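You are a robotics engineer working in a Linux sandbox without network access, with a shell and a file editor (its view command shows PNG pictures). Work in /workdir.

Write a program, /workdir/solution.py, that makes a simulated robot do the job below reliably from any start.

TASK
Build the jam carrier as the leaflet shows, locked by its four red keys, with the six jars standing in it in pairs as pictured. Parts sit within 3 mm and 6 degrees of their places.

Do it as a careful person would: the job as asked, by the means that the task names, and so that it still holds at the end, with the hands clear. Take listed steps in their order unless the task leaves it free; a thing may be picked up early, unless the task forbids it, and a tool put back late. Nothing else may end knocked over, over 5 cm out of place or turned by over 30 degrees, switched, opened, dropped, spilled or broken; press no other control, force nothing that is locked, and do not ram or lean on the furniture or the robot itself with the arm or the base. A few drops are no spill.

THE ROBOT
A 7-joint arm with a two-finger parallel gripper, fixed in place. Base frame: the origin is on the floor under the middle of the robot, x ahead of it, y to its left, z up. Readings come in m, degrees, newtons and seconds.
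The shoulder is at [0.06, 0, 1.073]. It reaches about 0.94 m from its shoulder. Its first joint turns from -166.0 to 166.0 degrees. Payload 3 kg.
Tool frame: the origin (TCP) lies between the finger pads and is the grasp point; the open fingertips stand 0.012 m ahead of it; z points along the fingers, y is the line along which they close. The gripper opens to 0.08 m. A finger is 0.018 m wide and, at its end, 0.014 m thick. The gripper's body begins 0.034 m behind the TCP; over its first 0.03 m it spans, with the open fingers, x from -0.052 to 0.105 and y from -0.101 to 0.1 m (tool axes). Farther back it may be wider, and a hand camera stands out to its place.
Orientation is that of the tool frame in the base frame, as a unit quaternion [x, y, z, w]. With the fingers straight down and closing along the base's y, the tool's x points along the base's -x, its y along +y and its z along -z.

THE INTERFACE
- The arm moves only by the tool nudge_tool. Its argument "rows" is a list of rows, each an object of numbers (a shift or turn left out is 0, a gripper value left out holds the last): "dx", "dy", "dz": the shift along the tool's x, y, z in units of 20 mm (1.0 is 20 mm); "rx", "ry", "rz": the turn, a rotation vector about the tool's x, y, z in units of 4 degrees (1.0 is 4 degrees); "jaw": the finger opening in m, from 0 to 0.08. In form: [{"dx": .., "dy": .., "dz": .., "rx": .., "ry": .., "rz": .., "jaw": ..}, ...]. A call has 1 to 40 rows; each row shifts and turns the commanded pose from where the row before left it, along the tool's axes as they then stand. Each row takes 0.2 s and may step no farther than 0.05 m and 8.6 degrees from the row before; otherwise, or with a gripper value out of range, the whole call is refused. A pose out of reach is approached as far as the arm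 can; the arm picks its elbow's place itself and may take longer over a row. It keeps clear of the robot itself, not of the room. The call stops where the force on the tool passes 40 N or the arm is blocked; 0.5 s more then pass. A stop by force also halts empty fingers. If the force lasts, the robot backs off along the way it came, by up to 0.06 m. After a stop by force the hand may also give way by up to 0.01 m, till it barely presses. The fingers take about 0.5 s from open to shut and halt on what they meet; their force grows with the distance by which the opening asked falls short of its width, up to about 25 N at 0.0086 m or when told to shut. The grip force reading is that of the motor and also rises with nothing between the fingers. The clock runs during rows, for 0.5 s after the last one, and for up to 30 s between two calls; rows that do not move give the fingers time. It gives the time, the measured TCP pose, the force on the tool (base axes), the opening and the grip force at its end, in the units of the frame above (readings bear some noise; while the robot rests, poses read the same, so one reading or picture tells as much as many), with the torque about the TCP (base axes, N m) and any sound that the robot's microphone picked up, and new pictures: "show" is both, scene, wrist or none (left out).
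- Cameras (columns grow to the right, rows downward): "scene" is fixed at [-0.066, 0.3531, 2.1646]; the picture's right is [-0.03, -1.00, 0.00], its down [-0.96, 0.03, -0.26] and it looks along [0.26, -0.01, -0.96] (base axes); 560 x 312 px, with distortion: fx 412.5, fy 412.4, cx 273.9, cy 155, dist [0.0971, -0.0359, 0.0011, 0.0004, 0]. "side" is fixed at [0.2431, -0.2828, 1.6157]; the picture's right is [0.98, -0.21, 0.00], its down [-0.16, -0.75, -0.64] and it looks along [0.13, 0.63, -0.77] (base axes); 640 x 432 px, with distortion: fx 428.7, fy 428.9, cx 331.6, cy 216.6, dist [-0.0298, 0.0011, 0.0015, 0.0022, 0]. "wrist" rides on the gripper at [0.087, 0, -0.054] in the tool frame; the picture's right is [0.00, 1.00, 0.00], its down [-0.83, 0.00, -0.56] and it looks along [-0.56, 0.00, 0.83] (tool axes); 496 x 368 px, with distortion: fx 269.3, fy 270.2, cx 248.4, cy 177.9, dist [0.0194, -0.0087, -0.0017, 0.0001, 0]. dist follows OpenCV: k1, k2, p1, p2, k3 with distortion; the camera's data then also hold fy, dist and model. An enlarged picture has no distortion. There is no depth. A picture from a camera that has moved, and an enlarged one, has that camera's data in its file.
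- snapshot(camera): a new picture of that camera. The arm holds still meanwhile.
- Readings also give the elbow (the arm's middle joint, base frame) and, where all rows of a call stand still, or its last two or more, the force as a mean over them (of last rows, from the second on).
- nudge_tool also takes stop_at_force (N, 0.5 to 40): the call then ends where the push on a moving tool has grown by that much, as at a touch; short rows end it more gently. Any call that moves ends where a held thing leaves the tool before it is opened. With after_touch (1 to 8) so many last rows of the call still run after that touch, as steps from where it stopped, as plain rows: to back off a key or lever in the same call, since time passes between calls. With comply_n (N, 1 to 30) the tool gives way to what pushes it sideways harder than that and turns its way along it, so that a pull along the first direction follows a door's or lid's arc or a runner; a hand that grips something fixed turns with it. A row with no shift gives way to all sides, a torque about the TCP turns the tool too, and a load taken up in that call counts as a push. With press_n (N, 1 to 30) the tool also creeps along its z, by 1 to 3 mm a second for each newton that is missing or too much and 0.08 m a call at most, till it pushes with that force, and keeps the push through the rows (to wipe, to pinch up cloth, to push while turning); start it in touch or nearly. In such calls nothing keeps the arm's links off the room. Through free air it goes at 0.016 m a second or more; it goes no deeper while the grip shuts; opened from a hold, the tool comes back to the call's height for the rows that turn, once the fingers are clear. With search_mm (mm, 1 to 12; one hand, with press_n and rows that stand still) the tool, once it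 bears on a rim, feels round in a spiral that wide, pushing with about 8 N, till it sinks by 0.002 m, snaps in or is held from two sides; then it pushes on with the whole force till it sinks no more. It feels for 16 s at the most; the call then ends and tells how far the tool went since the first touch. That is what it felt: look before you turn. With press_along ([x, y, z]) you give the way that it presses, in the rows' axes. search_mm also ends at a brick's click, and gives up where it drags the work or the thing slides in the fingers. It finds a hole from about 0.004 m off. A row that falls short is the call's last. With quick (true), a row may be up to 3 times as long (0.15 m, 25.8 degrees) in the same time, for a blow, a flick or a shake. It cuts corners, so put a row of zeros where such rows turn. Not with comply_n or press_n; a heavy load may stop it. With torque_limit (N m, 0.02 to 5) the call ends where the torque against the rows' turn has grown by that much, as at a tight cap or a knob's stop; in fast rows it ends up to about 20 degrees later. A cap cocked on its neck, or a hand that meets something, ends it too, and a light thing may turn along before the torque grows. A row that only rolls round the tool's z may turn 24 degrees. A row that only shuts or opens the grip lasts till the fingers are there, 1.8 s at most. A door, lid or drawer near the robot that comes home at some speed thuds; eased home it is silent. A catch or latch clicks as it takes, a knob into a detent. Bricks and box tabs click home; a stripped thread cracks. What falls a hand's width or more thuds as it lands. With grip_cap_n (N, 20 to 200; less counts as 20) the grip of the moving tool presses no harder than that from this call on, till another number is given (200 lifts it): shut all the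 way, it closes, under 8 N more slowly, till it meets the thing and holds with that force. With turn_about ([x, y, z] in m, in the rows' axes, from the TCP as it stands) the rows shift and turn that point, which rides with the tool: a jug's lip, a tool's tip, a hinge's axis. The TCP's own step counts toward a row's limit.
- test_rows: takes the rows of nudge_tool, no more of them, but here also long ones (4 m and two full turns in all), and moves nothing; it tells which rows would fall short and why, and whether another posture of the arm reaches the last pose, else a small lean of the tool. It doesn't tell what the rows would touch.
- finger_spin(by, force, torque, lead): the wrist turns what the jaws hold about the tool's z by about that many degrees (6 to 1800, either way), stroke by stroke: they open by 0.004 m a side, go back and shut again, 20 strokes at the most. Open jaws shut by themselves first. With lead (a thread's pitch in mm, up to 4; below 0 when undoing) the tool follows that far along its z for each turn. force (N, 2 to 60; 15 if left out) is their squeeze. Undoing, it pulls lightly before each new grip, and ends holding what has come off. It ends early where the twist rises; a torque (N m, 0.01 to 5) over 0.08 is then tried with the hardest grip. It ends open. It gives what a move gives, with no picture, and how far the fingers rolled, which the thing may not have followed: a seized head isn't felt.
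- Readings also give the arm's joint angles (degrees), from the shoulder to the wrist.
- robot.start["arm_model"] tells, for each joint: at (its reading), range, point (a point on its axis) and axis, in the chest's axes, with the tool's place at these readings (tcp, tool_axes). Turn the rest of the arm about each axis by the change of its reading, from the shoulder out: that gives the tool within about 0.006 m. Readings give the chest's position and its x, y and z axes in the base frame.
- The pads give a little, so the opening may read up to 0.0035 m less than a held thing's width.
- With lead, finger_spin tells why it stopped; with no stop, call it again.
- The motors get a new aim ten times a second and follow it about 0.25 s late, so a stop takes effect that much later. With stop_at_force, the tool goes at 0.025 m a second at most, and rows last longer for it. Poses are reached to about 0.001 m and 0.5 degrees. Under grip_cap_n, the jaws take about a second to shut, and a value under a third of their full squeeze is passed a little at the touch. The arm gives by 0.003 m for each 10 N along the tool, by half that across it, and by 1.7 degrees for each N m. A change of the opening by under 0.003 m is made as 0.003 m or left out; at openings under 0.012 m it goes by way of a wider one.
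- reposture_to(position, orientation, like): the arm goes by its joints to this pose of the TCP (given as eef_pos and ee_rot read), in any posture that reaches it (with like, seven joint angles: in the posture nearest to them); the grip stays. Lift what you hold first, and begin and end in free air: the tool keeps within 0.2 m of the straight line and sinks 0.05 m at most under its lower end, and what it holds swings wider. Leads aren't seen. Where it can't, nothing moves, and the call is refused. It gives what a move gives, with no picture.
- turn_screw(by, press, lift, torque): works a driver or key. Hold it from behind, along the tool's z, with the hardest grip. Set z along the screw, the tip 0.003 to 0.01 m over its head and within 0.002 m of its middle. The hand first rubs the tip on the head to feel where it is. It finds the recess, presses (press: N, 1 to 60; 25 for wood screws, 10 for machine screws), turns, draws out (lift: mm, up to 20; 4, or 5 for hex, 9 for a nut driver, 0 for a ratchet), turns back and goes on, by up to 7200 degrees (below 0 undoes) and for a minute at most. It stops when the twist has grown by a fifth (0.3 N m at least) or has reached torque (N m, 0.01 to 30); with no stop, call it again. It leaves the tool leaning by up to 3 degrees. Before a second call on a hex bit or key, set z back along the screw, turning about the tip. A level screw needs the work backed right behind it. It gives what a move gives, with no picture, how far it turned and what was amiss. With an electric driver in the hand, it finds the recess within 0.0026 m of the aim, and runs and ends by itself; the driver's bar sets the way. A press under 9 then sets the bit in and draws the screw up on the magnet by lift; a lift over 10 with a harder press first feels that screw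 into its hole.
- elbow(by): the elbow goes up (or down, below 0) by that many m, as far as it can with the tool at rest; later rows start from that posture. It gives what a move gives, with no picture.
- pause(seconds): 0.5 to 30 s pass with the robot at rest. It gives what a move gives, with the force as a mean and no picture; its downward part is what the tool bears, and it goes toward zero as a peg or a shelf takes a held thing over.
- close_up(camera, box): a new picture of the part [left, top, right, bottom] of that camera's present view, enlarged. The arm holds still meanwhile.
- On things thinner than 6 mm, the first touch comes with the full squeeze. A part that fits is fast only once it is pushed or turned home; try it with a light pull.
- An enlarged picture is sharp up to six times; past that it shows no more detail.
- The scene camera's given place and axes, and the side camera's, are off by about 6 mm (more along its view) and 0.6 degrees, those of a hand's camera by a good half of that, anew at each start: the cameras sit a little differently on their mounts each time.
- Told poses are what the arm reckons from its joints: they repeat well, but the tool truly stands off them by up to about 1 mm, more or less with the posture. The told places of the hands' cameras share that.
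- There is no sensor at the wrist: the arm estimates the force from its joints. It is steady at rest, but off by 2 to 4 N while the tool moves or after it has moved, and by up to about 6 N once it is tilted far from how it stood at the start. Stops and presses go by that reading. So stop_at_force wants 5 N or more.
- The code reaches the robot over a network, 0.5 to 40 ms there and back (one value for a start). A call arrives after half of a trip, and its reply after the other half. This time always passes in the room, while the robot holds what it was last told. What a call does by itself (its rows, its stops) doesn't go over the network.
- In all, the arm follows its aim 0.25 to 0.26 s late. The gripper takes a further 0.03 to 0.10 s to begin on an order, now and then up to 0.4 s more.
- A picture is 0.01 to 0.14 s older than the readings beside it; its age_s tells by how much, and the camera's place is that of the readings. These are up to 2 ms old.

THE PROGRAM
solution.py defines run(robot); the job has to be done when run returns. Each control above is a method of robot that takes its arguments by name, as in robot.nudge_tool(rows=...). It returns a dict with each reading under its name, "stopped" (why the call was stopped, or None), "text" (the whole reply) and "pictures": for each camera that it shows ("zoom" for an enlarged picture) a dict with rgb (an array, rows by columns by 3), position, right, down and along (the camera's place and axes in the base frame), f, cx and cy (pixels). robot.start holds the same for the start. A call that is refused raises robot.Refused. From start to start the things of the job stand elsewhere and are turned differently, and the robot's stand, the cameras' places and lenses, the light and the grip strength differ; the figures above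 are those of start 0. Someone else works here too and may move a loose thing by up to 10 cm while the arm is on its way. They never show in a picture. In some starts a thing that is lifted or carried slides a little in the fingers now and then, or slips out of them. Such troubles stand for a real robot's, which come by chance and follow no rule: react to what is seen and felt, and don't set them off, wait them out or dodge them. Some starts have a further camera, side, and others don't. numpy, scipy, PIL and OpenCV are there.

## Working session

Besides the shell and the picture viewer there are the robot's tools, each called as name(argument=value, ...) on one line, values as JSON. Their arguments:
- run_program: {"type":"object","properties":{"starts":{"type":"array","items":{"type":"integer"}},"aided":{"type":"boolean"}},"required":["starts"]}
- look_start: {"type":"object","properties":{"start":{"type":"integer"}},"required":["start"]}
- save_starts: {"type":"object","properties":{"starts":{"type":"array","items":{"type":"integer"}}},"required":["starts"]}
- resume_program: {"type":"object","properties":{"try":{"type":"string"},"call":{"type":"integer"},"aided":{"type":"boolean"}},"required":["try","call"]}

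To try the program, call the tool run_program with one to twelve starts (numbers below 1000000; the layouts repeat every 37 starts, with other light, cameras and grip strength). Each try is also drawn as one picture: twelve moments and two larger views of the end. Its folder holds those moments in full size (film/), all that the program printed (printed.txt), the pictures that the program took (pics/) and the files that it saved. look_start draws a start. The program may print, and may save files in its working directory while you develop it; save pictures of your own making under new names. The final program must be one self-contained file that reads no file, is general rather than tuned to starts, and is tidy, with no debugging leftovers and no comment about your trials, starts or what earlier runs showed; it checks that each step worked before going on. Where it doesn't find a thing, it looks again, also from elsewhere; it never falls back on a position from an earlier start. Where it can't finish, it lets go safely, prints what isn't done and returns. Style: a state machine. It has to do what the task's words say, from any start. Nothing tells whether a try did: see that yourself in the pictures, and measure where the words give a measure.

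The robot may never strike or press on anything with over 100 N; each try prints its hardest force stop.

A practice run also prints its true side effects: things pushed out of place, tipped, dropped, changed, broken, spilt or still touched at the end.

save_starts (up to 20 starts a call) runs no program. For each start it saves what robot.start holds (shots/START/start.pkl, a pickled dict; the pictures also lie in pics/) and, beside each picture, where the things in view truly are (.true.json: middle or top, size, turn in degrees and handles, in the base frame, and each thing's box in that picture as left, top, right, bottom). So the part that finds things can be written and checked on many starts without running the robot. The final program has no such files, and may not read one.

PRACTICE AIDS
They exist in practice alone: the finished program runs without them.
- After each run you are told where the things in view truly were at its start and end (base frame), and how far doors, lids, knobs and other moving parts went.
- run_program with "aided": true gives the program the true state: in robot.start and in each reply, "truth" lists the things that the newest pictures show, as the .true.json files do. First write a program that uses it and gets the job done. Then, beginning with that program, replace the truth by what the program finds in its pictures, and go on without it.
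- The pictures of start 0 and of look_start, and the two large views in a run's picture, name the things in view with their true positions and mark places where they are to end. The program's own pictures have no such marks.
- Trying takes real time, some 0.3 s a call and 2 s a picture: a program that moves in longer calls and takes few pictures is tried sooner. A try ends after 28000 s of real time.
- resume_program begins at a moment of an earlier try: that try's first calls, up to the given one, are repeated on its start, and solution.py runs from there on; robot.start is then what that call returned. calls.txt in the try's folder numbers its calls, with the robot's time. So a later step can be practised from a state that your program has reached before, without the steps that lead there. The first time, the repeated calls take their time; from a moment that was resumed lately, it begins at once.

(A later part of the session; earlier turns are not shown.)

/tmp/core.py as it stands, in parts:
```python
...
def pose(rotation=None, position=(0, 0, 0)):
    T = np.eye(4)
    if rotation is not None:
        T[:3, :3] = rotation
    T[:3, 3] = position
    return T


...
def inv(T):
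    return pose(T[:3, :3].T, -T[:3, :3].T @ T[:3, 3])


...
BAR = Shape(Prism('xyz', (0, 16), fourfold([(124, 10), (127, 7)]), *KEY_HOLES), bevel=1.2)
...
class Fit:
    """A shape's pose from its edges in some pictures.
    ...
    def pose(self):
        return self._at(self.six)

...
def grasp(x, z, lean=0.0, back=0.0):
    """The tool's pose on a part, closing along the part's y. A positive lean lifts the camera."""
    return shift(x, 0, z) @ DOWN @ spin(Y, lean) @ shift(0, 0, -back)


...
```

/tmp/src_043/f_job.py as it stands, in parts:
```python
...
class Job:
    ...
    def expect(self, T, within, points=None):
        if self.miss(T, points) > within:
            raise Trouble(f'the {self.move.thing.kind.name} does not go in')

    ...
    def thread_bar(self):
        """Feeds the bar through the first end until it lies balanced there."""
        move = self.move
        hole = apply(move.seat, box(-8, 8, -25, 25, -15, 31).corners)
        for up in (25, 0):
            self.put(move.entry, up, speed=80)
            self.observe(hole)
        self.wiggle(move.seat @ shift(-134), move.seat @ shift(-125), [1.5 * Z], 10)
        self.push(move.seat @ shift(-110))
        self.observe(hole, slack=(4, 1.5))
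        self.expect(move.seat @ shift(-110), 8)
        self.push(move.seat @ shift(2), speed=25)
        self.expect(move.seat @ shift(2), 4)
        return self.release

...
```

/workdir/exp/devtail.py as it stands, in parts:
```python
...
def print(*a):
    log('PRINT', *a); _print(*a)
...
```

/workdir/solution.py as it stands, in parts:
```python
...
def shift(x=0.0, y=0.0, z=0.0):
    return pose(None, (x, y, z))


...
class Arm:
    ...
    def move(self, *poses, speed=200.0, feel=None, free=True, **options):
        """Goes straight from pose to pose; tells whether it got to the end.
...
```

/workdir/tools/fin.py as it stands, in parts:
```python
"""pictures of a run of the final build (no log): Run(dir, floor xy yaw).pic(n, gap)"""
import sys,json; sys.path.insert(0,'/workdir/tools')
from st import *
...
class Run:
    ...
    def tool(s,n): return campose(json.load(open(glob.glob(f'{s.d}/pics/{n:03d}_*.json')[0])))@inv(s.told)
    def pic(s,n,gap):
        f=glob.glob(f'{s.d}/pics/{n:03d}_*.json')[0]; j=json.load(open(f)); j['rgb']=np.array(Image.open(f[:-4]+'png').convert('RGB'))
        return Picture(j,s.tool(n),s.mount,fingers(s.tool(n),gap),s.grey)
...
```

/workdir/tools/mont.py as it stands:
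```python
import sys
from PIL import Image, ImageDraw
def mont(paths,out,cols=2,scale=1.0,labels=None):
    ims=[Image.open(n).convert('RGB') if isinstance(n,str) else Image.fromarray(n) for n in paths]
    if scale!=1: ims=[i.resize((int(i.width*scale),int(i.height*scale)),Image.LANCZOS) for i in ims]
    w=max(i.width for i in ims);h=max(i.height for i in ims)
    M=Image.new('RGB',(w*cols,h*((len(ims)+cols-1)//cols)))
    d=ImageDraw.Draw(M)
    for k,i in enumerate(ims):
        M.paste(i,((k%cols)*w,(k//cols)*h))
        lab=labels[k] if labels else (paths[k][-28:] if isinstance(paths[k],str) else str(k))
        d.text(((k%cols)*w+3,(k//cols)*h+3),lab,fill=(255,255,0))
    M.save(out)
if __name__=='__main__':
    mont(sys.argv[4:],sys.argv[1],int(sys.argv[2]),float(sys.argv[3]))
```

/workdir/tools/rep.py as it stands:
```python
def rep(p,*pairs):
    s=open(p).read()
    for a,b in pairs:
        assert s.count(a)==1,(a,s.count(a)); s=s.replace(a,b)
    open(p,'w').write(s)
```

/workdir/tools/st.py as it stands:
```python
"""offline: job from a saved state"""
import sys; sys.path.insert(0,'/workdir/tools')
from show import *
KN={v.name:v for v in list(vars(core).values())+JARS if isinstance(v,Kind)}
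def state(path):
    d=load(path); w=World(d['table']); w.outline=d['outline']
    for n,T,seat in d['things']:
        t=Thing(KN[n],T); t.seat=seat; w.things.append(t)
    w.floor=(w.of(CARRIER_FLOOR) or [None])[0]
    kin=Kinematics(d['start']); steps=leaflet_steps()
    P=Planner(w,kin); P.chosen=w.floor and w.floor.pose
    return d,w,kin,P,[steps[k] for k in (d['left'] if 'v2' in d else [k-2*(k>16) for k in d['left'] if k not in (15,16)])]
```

View /tmp/m.png

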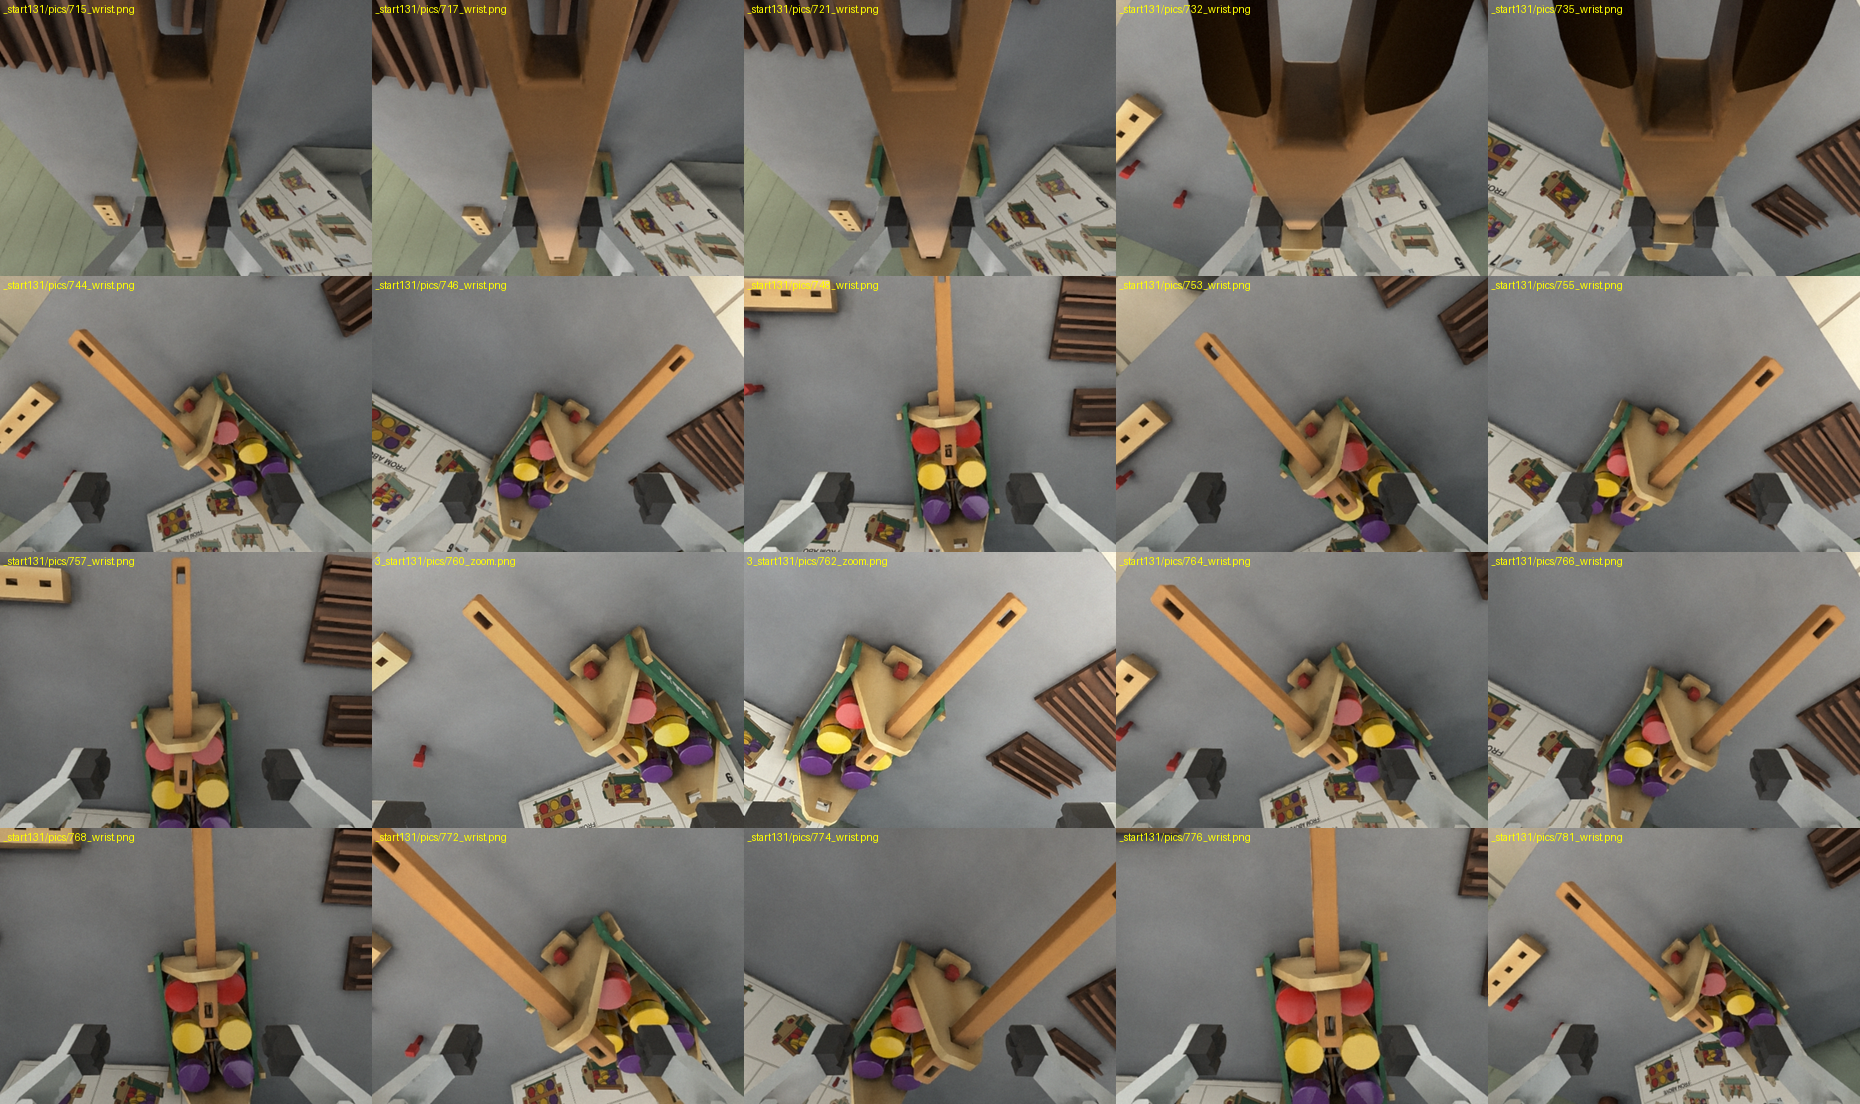

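View /workdir/runs/043_start131/film.png

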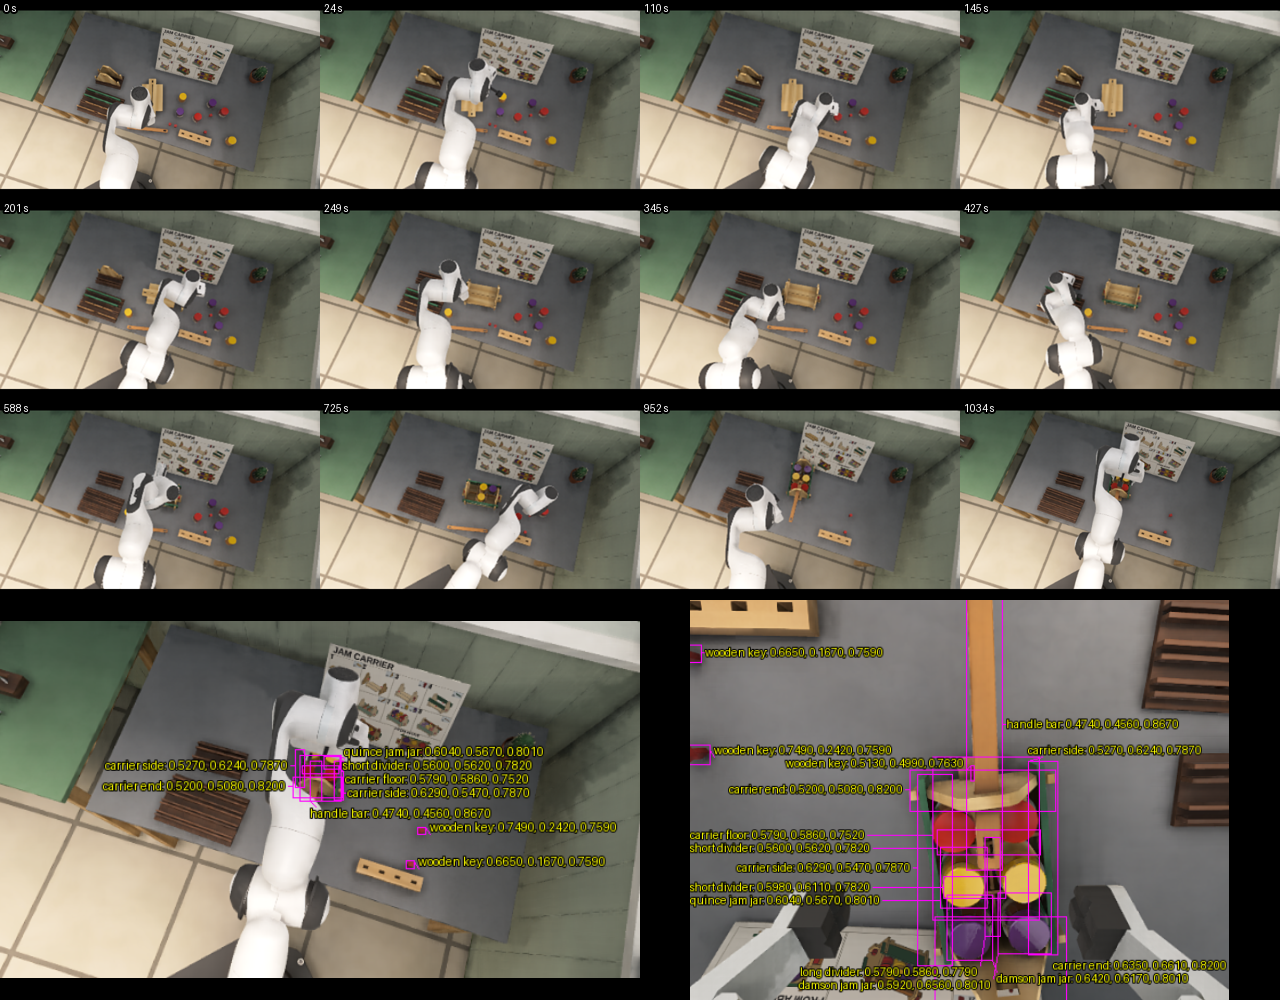

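```bash
cd /workdir; grep -n " 96[0-9]\.\| 97[0-9]\.\| 98[0-4]\." runs/043_start131/calls.txt | cut -d: -f2; cat > /tmp/r131.py <<'E'
import sys; sys.path.insert(0,'/workdir/tools')
from fin import *
r=Run('/workdir/runs/043_start131',np.array([479,516,740.]))
held=inv(grasp(-20,15,-18,1.8))
for n in (699,715,717,721):
    p=r.pic(n,19.4); tool=p.tool; guess=tool@held; fits=[]
    for shifts,pivot in ((1,1),(5,6),(12,20)):
        if not fits or fits[-1].support<0.65:
            fits.append(Fit(BAR,guess,[p],(shifts,.2,shifts,.2,pivot,.2),tool,[],'wood')); print(n,fits[-1].six,'%.2f'%fits[-1].support,fits[-1].seen)
    fit=max(fits,key=lambda f:f.support-0.1*fits.index(f))
    if fit.support>0.42: held=inv(tool)@fit.pose
    print('  ->',fit.pose[:3,3],'pitch %.1f'%np.degrees(np.arcsin(fit.pose[2,0])),flush=True)
E
OMP_NUM_THREADS=1 timeout 60 python /tmp/r131.py
```

```text
714 962.4 s nudge_tool
715 962.5 s snapshot
716 965.3 s nudge_tool
717 965.3 s snapshot
718 967.3 s nudge_tool
719 967.3 s snapshot
720 969.5 s nudge_tool
721 970.3 s nudge_tool
722 972.5 s nudge_tool
723 972.5 s snapshot
724 975.4 s nudge_tool
725 975.4 s snapshot
726 977.6 s nudge_tool
727 977.7 s snapshot
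728 979.8 s nudge_tool
729 980.6 s nudge_tool
730 981.6 s nudge_tool
731 983.6 s nudge_tool
732 983.6 s snapshot
mount [ 1.5 -1.9 -1.2 -0.4 -0.4  0.2] floor [479.8 516.1 739.7] 61.64341140743531
699 [ 1.   0.1  0.1  0.1 -0.3  0. ] 0.67 153
  -> [360.1 350.6 774.9] pitch 0.2
715 [ 0.9  0.  -0.4  0.  -0.   0.1] 0.66 150
  -> [351.6 652.2 893.4] pitch 0.0
717 [ 0.  0. -0.  0.  0.  0.] 0.70 150
  -> [350.7 651.4 867.7] pitch -0.2
721 [ 0.  -0.  -0.   0.1  0.1  0.1] 0.62 151
721 [-0.  -0.  -0.   0.1  0.1  0.1] 0.62 151
721 [-0.2 -0.  -0.6  0.1 -0.4  0.1] 0.61 151
  -> [382.8 628.6 869.2] pitch -0.3
```

```bash
cd /workdir; sed -n 694,728p runs/043_start131/calls.txt | awk '{printf "%s %s %s | ", $1,$2,$4}'; echo; ls runs/043_start131/pics/*.png | awk -F/ '{n=$4+0; if (n>=690 && n<=757) printf "%s ", $4}'; echo; ls runs/043_start131/film
```

```text
694 918.7 nudge_tool | 695 919.9 nudge_tool | 696 919.9 snapshot | 697 922.7 nudge_tool | 698 922.7 snapshot | 699 925.0 nudge_tool | 700 925.0 snapshot | 701 926.9 nudge_tool | 702 927.6 nudge_tool | 703 928.7 nudge_tool | 704 930.4 nudge_tool | 705 930.4 snapshot | 706 933.2 nudge_tool | 707 933.2 snapshot | 708 935.2 nudge_tool | 709 935.2 snapshot | 710 952.2 nudge_tool | 711 952.2 close_up | 712 955.0 nudge_tool | 713 955.0 close_up | 714 962.4 nudge_tool | 715 962.5 snapshot | 716 965.3 nudge_tool | 717 965.3 snapshot | 718 967.3 nudge_tool | 719 967.3 snapshot | 720 969.5 nudge_tool | 721 970.3 nudge_tool | 722 972.5 nudge_tool | 723 972.5 snapshot | 724 975.4 nudge_tool | 725 975.4 snapshot | 726 977.6 nudge_tool | 727 977.7 snapshot | 728 979.8 nudge_tool | 
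691_wrist.png 692_zoom.png 694_wrist.png 699_wrist.png 715_wrist.png 717_wrist.png 721_wrist.png 732_wrist.png 735_wrist.png 744_wrist.png 746_wrist.png 748_wrist.png 753_wrist.png 755_wrist.png 757_wrist.png 
00_0s.png
01_24s.png
02_110s.png
03_145s.png
04_201s.png
05_249s.png
06_345s.png
07_427s.png
08_588s.png
09_725s.png
10_952s.png
11_1034s.png
```

```bash
cd /workdir; sed -n 648,697p runs/043_start131/calls.txt | awk '{printf "%s %s %s | ", $1,$2,$4}'; echo
```

```text
648 851.8 nudge_tool | 649 853.3 nudge_tool | 650 854.3 nudge_tool | 651 856.4 nudge_tool | 652 856.4 snapshot | 653 858.2 reposture_to | 654 859.2 reposture_to | 655 860.3 reposture_to | 656 861.6 reposture_to | 657 862.6 reposture_to | 658 863.6 reposture_to | 659 864.8 reposture_to | 660 866.0 reposture_to | 661 867.3 reposture_to | 662 869.0 reposture_to | 663 870.1 reposture_to | 664 871.0 reposture_to | 665 871.9 reposture_to | 666 873.0 nudge_tool | 667 873.8 nudge_tool | 668 873.8 snapshot | 669 875.1 nudge_tool | 670 875.1 snapshot | 671 876.5 nudge_tool | 672 883.2 nudge_tool | 673 884.7 nudge_tool | 674 884.7 snapshot | 675 890.4 nudge_tool | 676 897.0 nudge_tool | 677 898.5 nudge_tool | 678 899.9 nudge_tool | 679 901.0 reposture_to | 680 902.2 reposture_to | 681 903.3 reposture_to | 682 904.4 reposture_to | 683 905.3 reposture_to | 684 905.3 snapshot | 685 908.3 nudge_tool | 686 909.0 nudge_tool | 687 909.0 snapshot | 688 910.9 nudge_tool | 689 911.6 nudge_tool | 690 914.4 nudge_tool | 691 915.3 nudge_tool | 692 916.8 nudge_tool | 693 917.5 nudge_tool | 694 918.7 nudge_tool | 695 919.9 nudge_tool | 696 919.9 snapshot | 697 922.7 nudge_tool | 
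```

```bash
cd /workdir; python - <<'E'
import sys; sys.path.insert(0,'tools')
from rep import rep
rep('src/f_job.py',("        self.expect(move.seat @ shift(2), 4)\n","        self.expect(move.seat @ shift(2), 12)\n"))
E
python tools/build.py final && python -c "import runpy; runpy.run_path('solution.py')" && diff /tmp/solution_v5.py solution.py
```

```text
2303c2303
<         self.expect(move.seat @ shift(2), 4)
---
>         self.expect(move.seat @ shift(2), 12)
```

run_program(starts=[168])

```text
start 168: the program ran to its end; ended at 1168 s after 881 calls; force stops 0; side effects: none; picture: runs/044_start168/film.png
truly, at the start (base frame, m): carrier floor middle [0.479, 0.516, 0.752], turned 62.0 degrees; carrier end middle [0.271, 0.739, 0.827], turned -43.0 degrees; carrier side middle [0.183, 0.641, 0.771], turned -47.0 degrees; short divider middle [0.076, 0.64, 0.766], turned -47.0 degrees; carrier end middle [0.305, 0.776, 0.827], turned -43.0 degrees; carrier side middle [0.213, 0.669, 0.771], turned -47.0 degrees; short divider middle [0.172, 0.535, 0.766], turned -47.0 degrees; long divider middle [0.154, 0.614, 0.769], turned -47.0 degrees; handle bar middle [0.36, 0.35, 0.748], turned 147.0 degrees; wooden key middle [0.522, 0.284, 0.759], turned 53.0 degrees; wooden key middle [0.497, 0.309, 0.759], turned 33.0 degrees; wooden key middle [0.665, 0.167, 0.759], turned 141.0 degrees; wooden key middle [0.749, 0.242, 0.759], turned -9.0 degrees; damson jam jar middle [0.79, 0.302, 0.777], turned -110.0 degrees; damson jam jar middle [0.585, 0.345, 0.777], turned -12.0 degrees; quince jam jar middle [0.77, 0.054, 0.777], turned 179.0 degrees
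truly, at the end (base frame, m): carrier floor middle [0.54, 0.499, 0.752], turned 141.0 degrees; carrier end middle [0.614, 0.439, 0.82], turned -129.0 degrees; carrier side middle [0.499, 0.449, 0.787], turned -39.0 degrees; short divider middle [0.563, 0.48, 0.782], turned -129.0 degrees; carrier end middle [0.466, 0.56, 0.819], turned -129.0 degrees; carrier side middle [0.58, 0.548, 0.787], turned -39.0 degrees; short divider middle [0.516, 0.518, 0.782], turned 51.0 degrees; long divider middle [0.54, 0.499, 0.779], turned 141.0 degrees; handle bar middle [0.54, 0.499, 0.876], turned -39.0 degrees; wooden key middle [0.455, 0.568, 0.763], turned -39.0 degrees; wooden key middle [0.624, 0.43, 0.763], turned 141.0 degrees; wooden key middle [0.456, 0.568, 0.882], turned 141.0 degrees; wooden key middle [0.624, 0.43, 0.883], turned -39.0 degrees; damson jam jar middle [0.567, 0.435, 0.801], turned 135.0 degrees; damson jam jar middle [0.609, 0.484, 0.801], turned -131.0 degrees; quince jam jar middle [0.518, 0.475, 0.801], turned 152.0 degrees
```

```bash
cd /workdir; cmp solution.py runs/044_start168/solution.py && echo same; f=""; for d in 042_start90 042_start97 042_start102 043_start122 043_start112 043_start115 043_start140 044_start168; do f="$f $(ls runs/$d/pics/*.png | awk -F/ '{print $4+0, $0}' | sort -n | tail -2 | head -1 | cut -d' ' -f2)"; done; python tools/mont.py /tmp/m.png 4 0.9 $f
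```

```text
same
```

View /tmp/m.png

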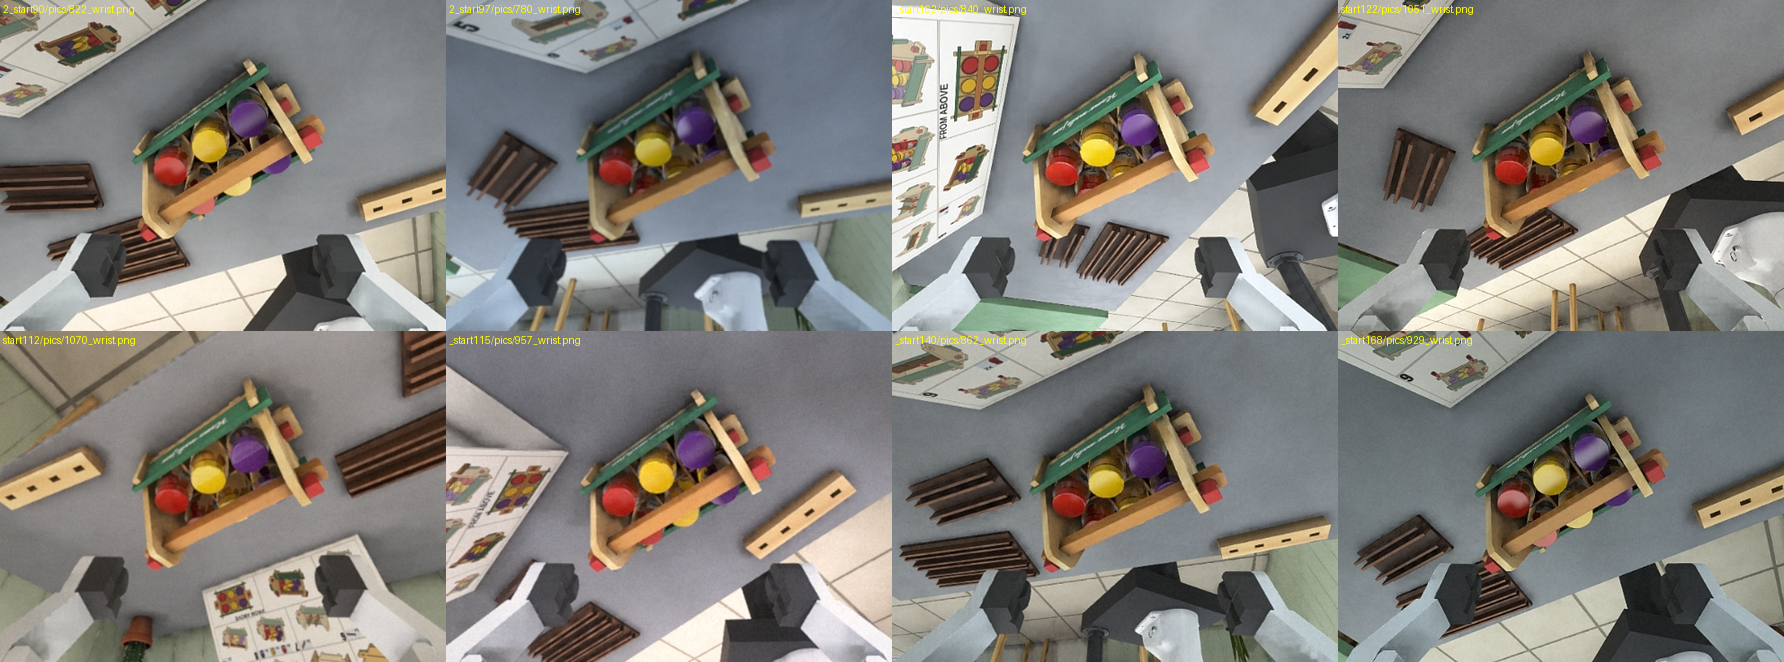

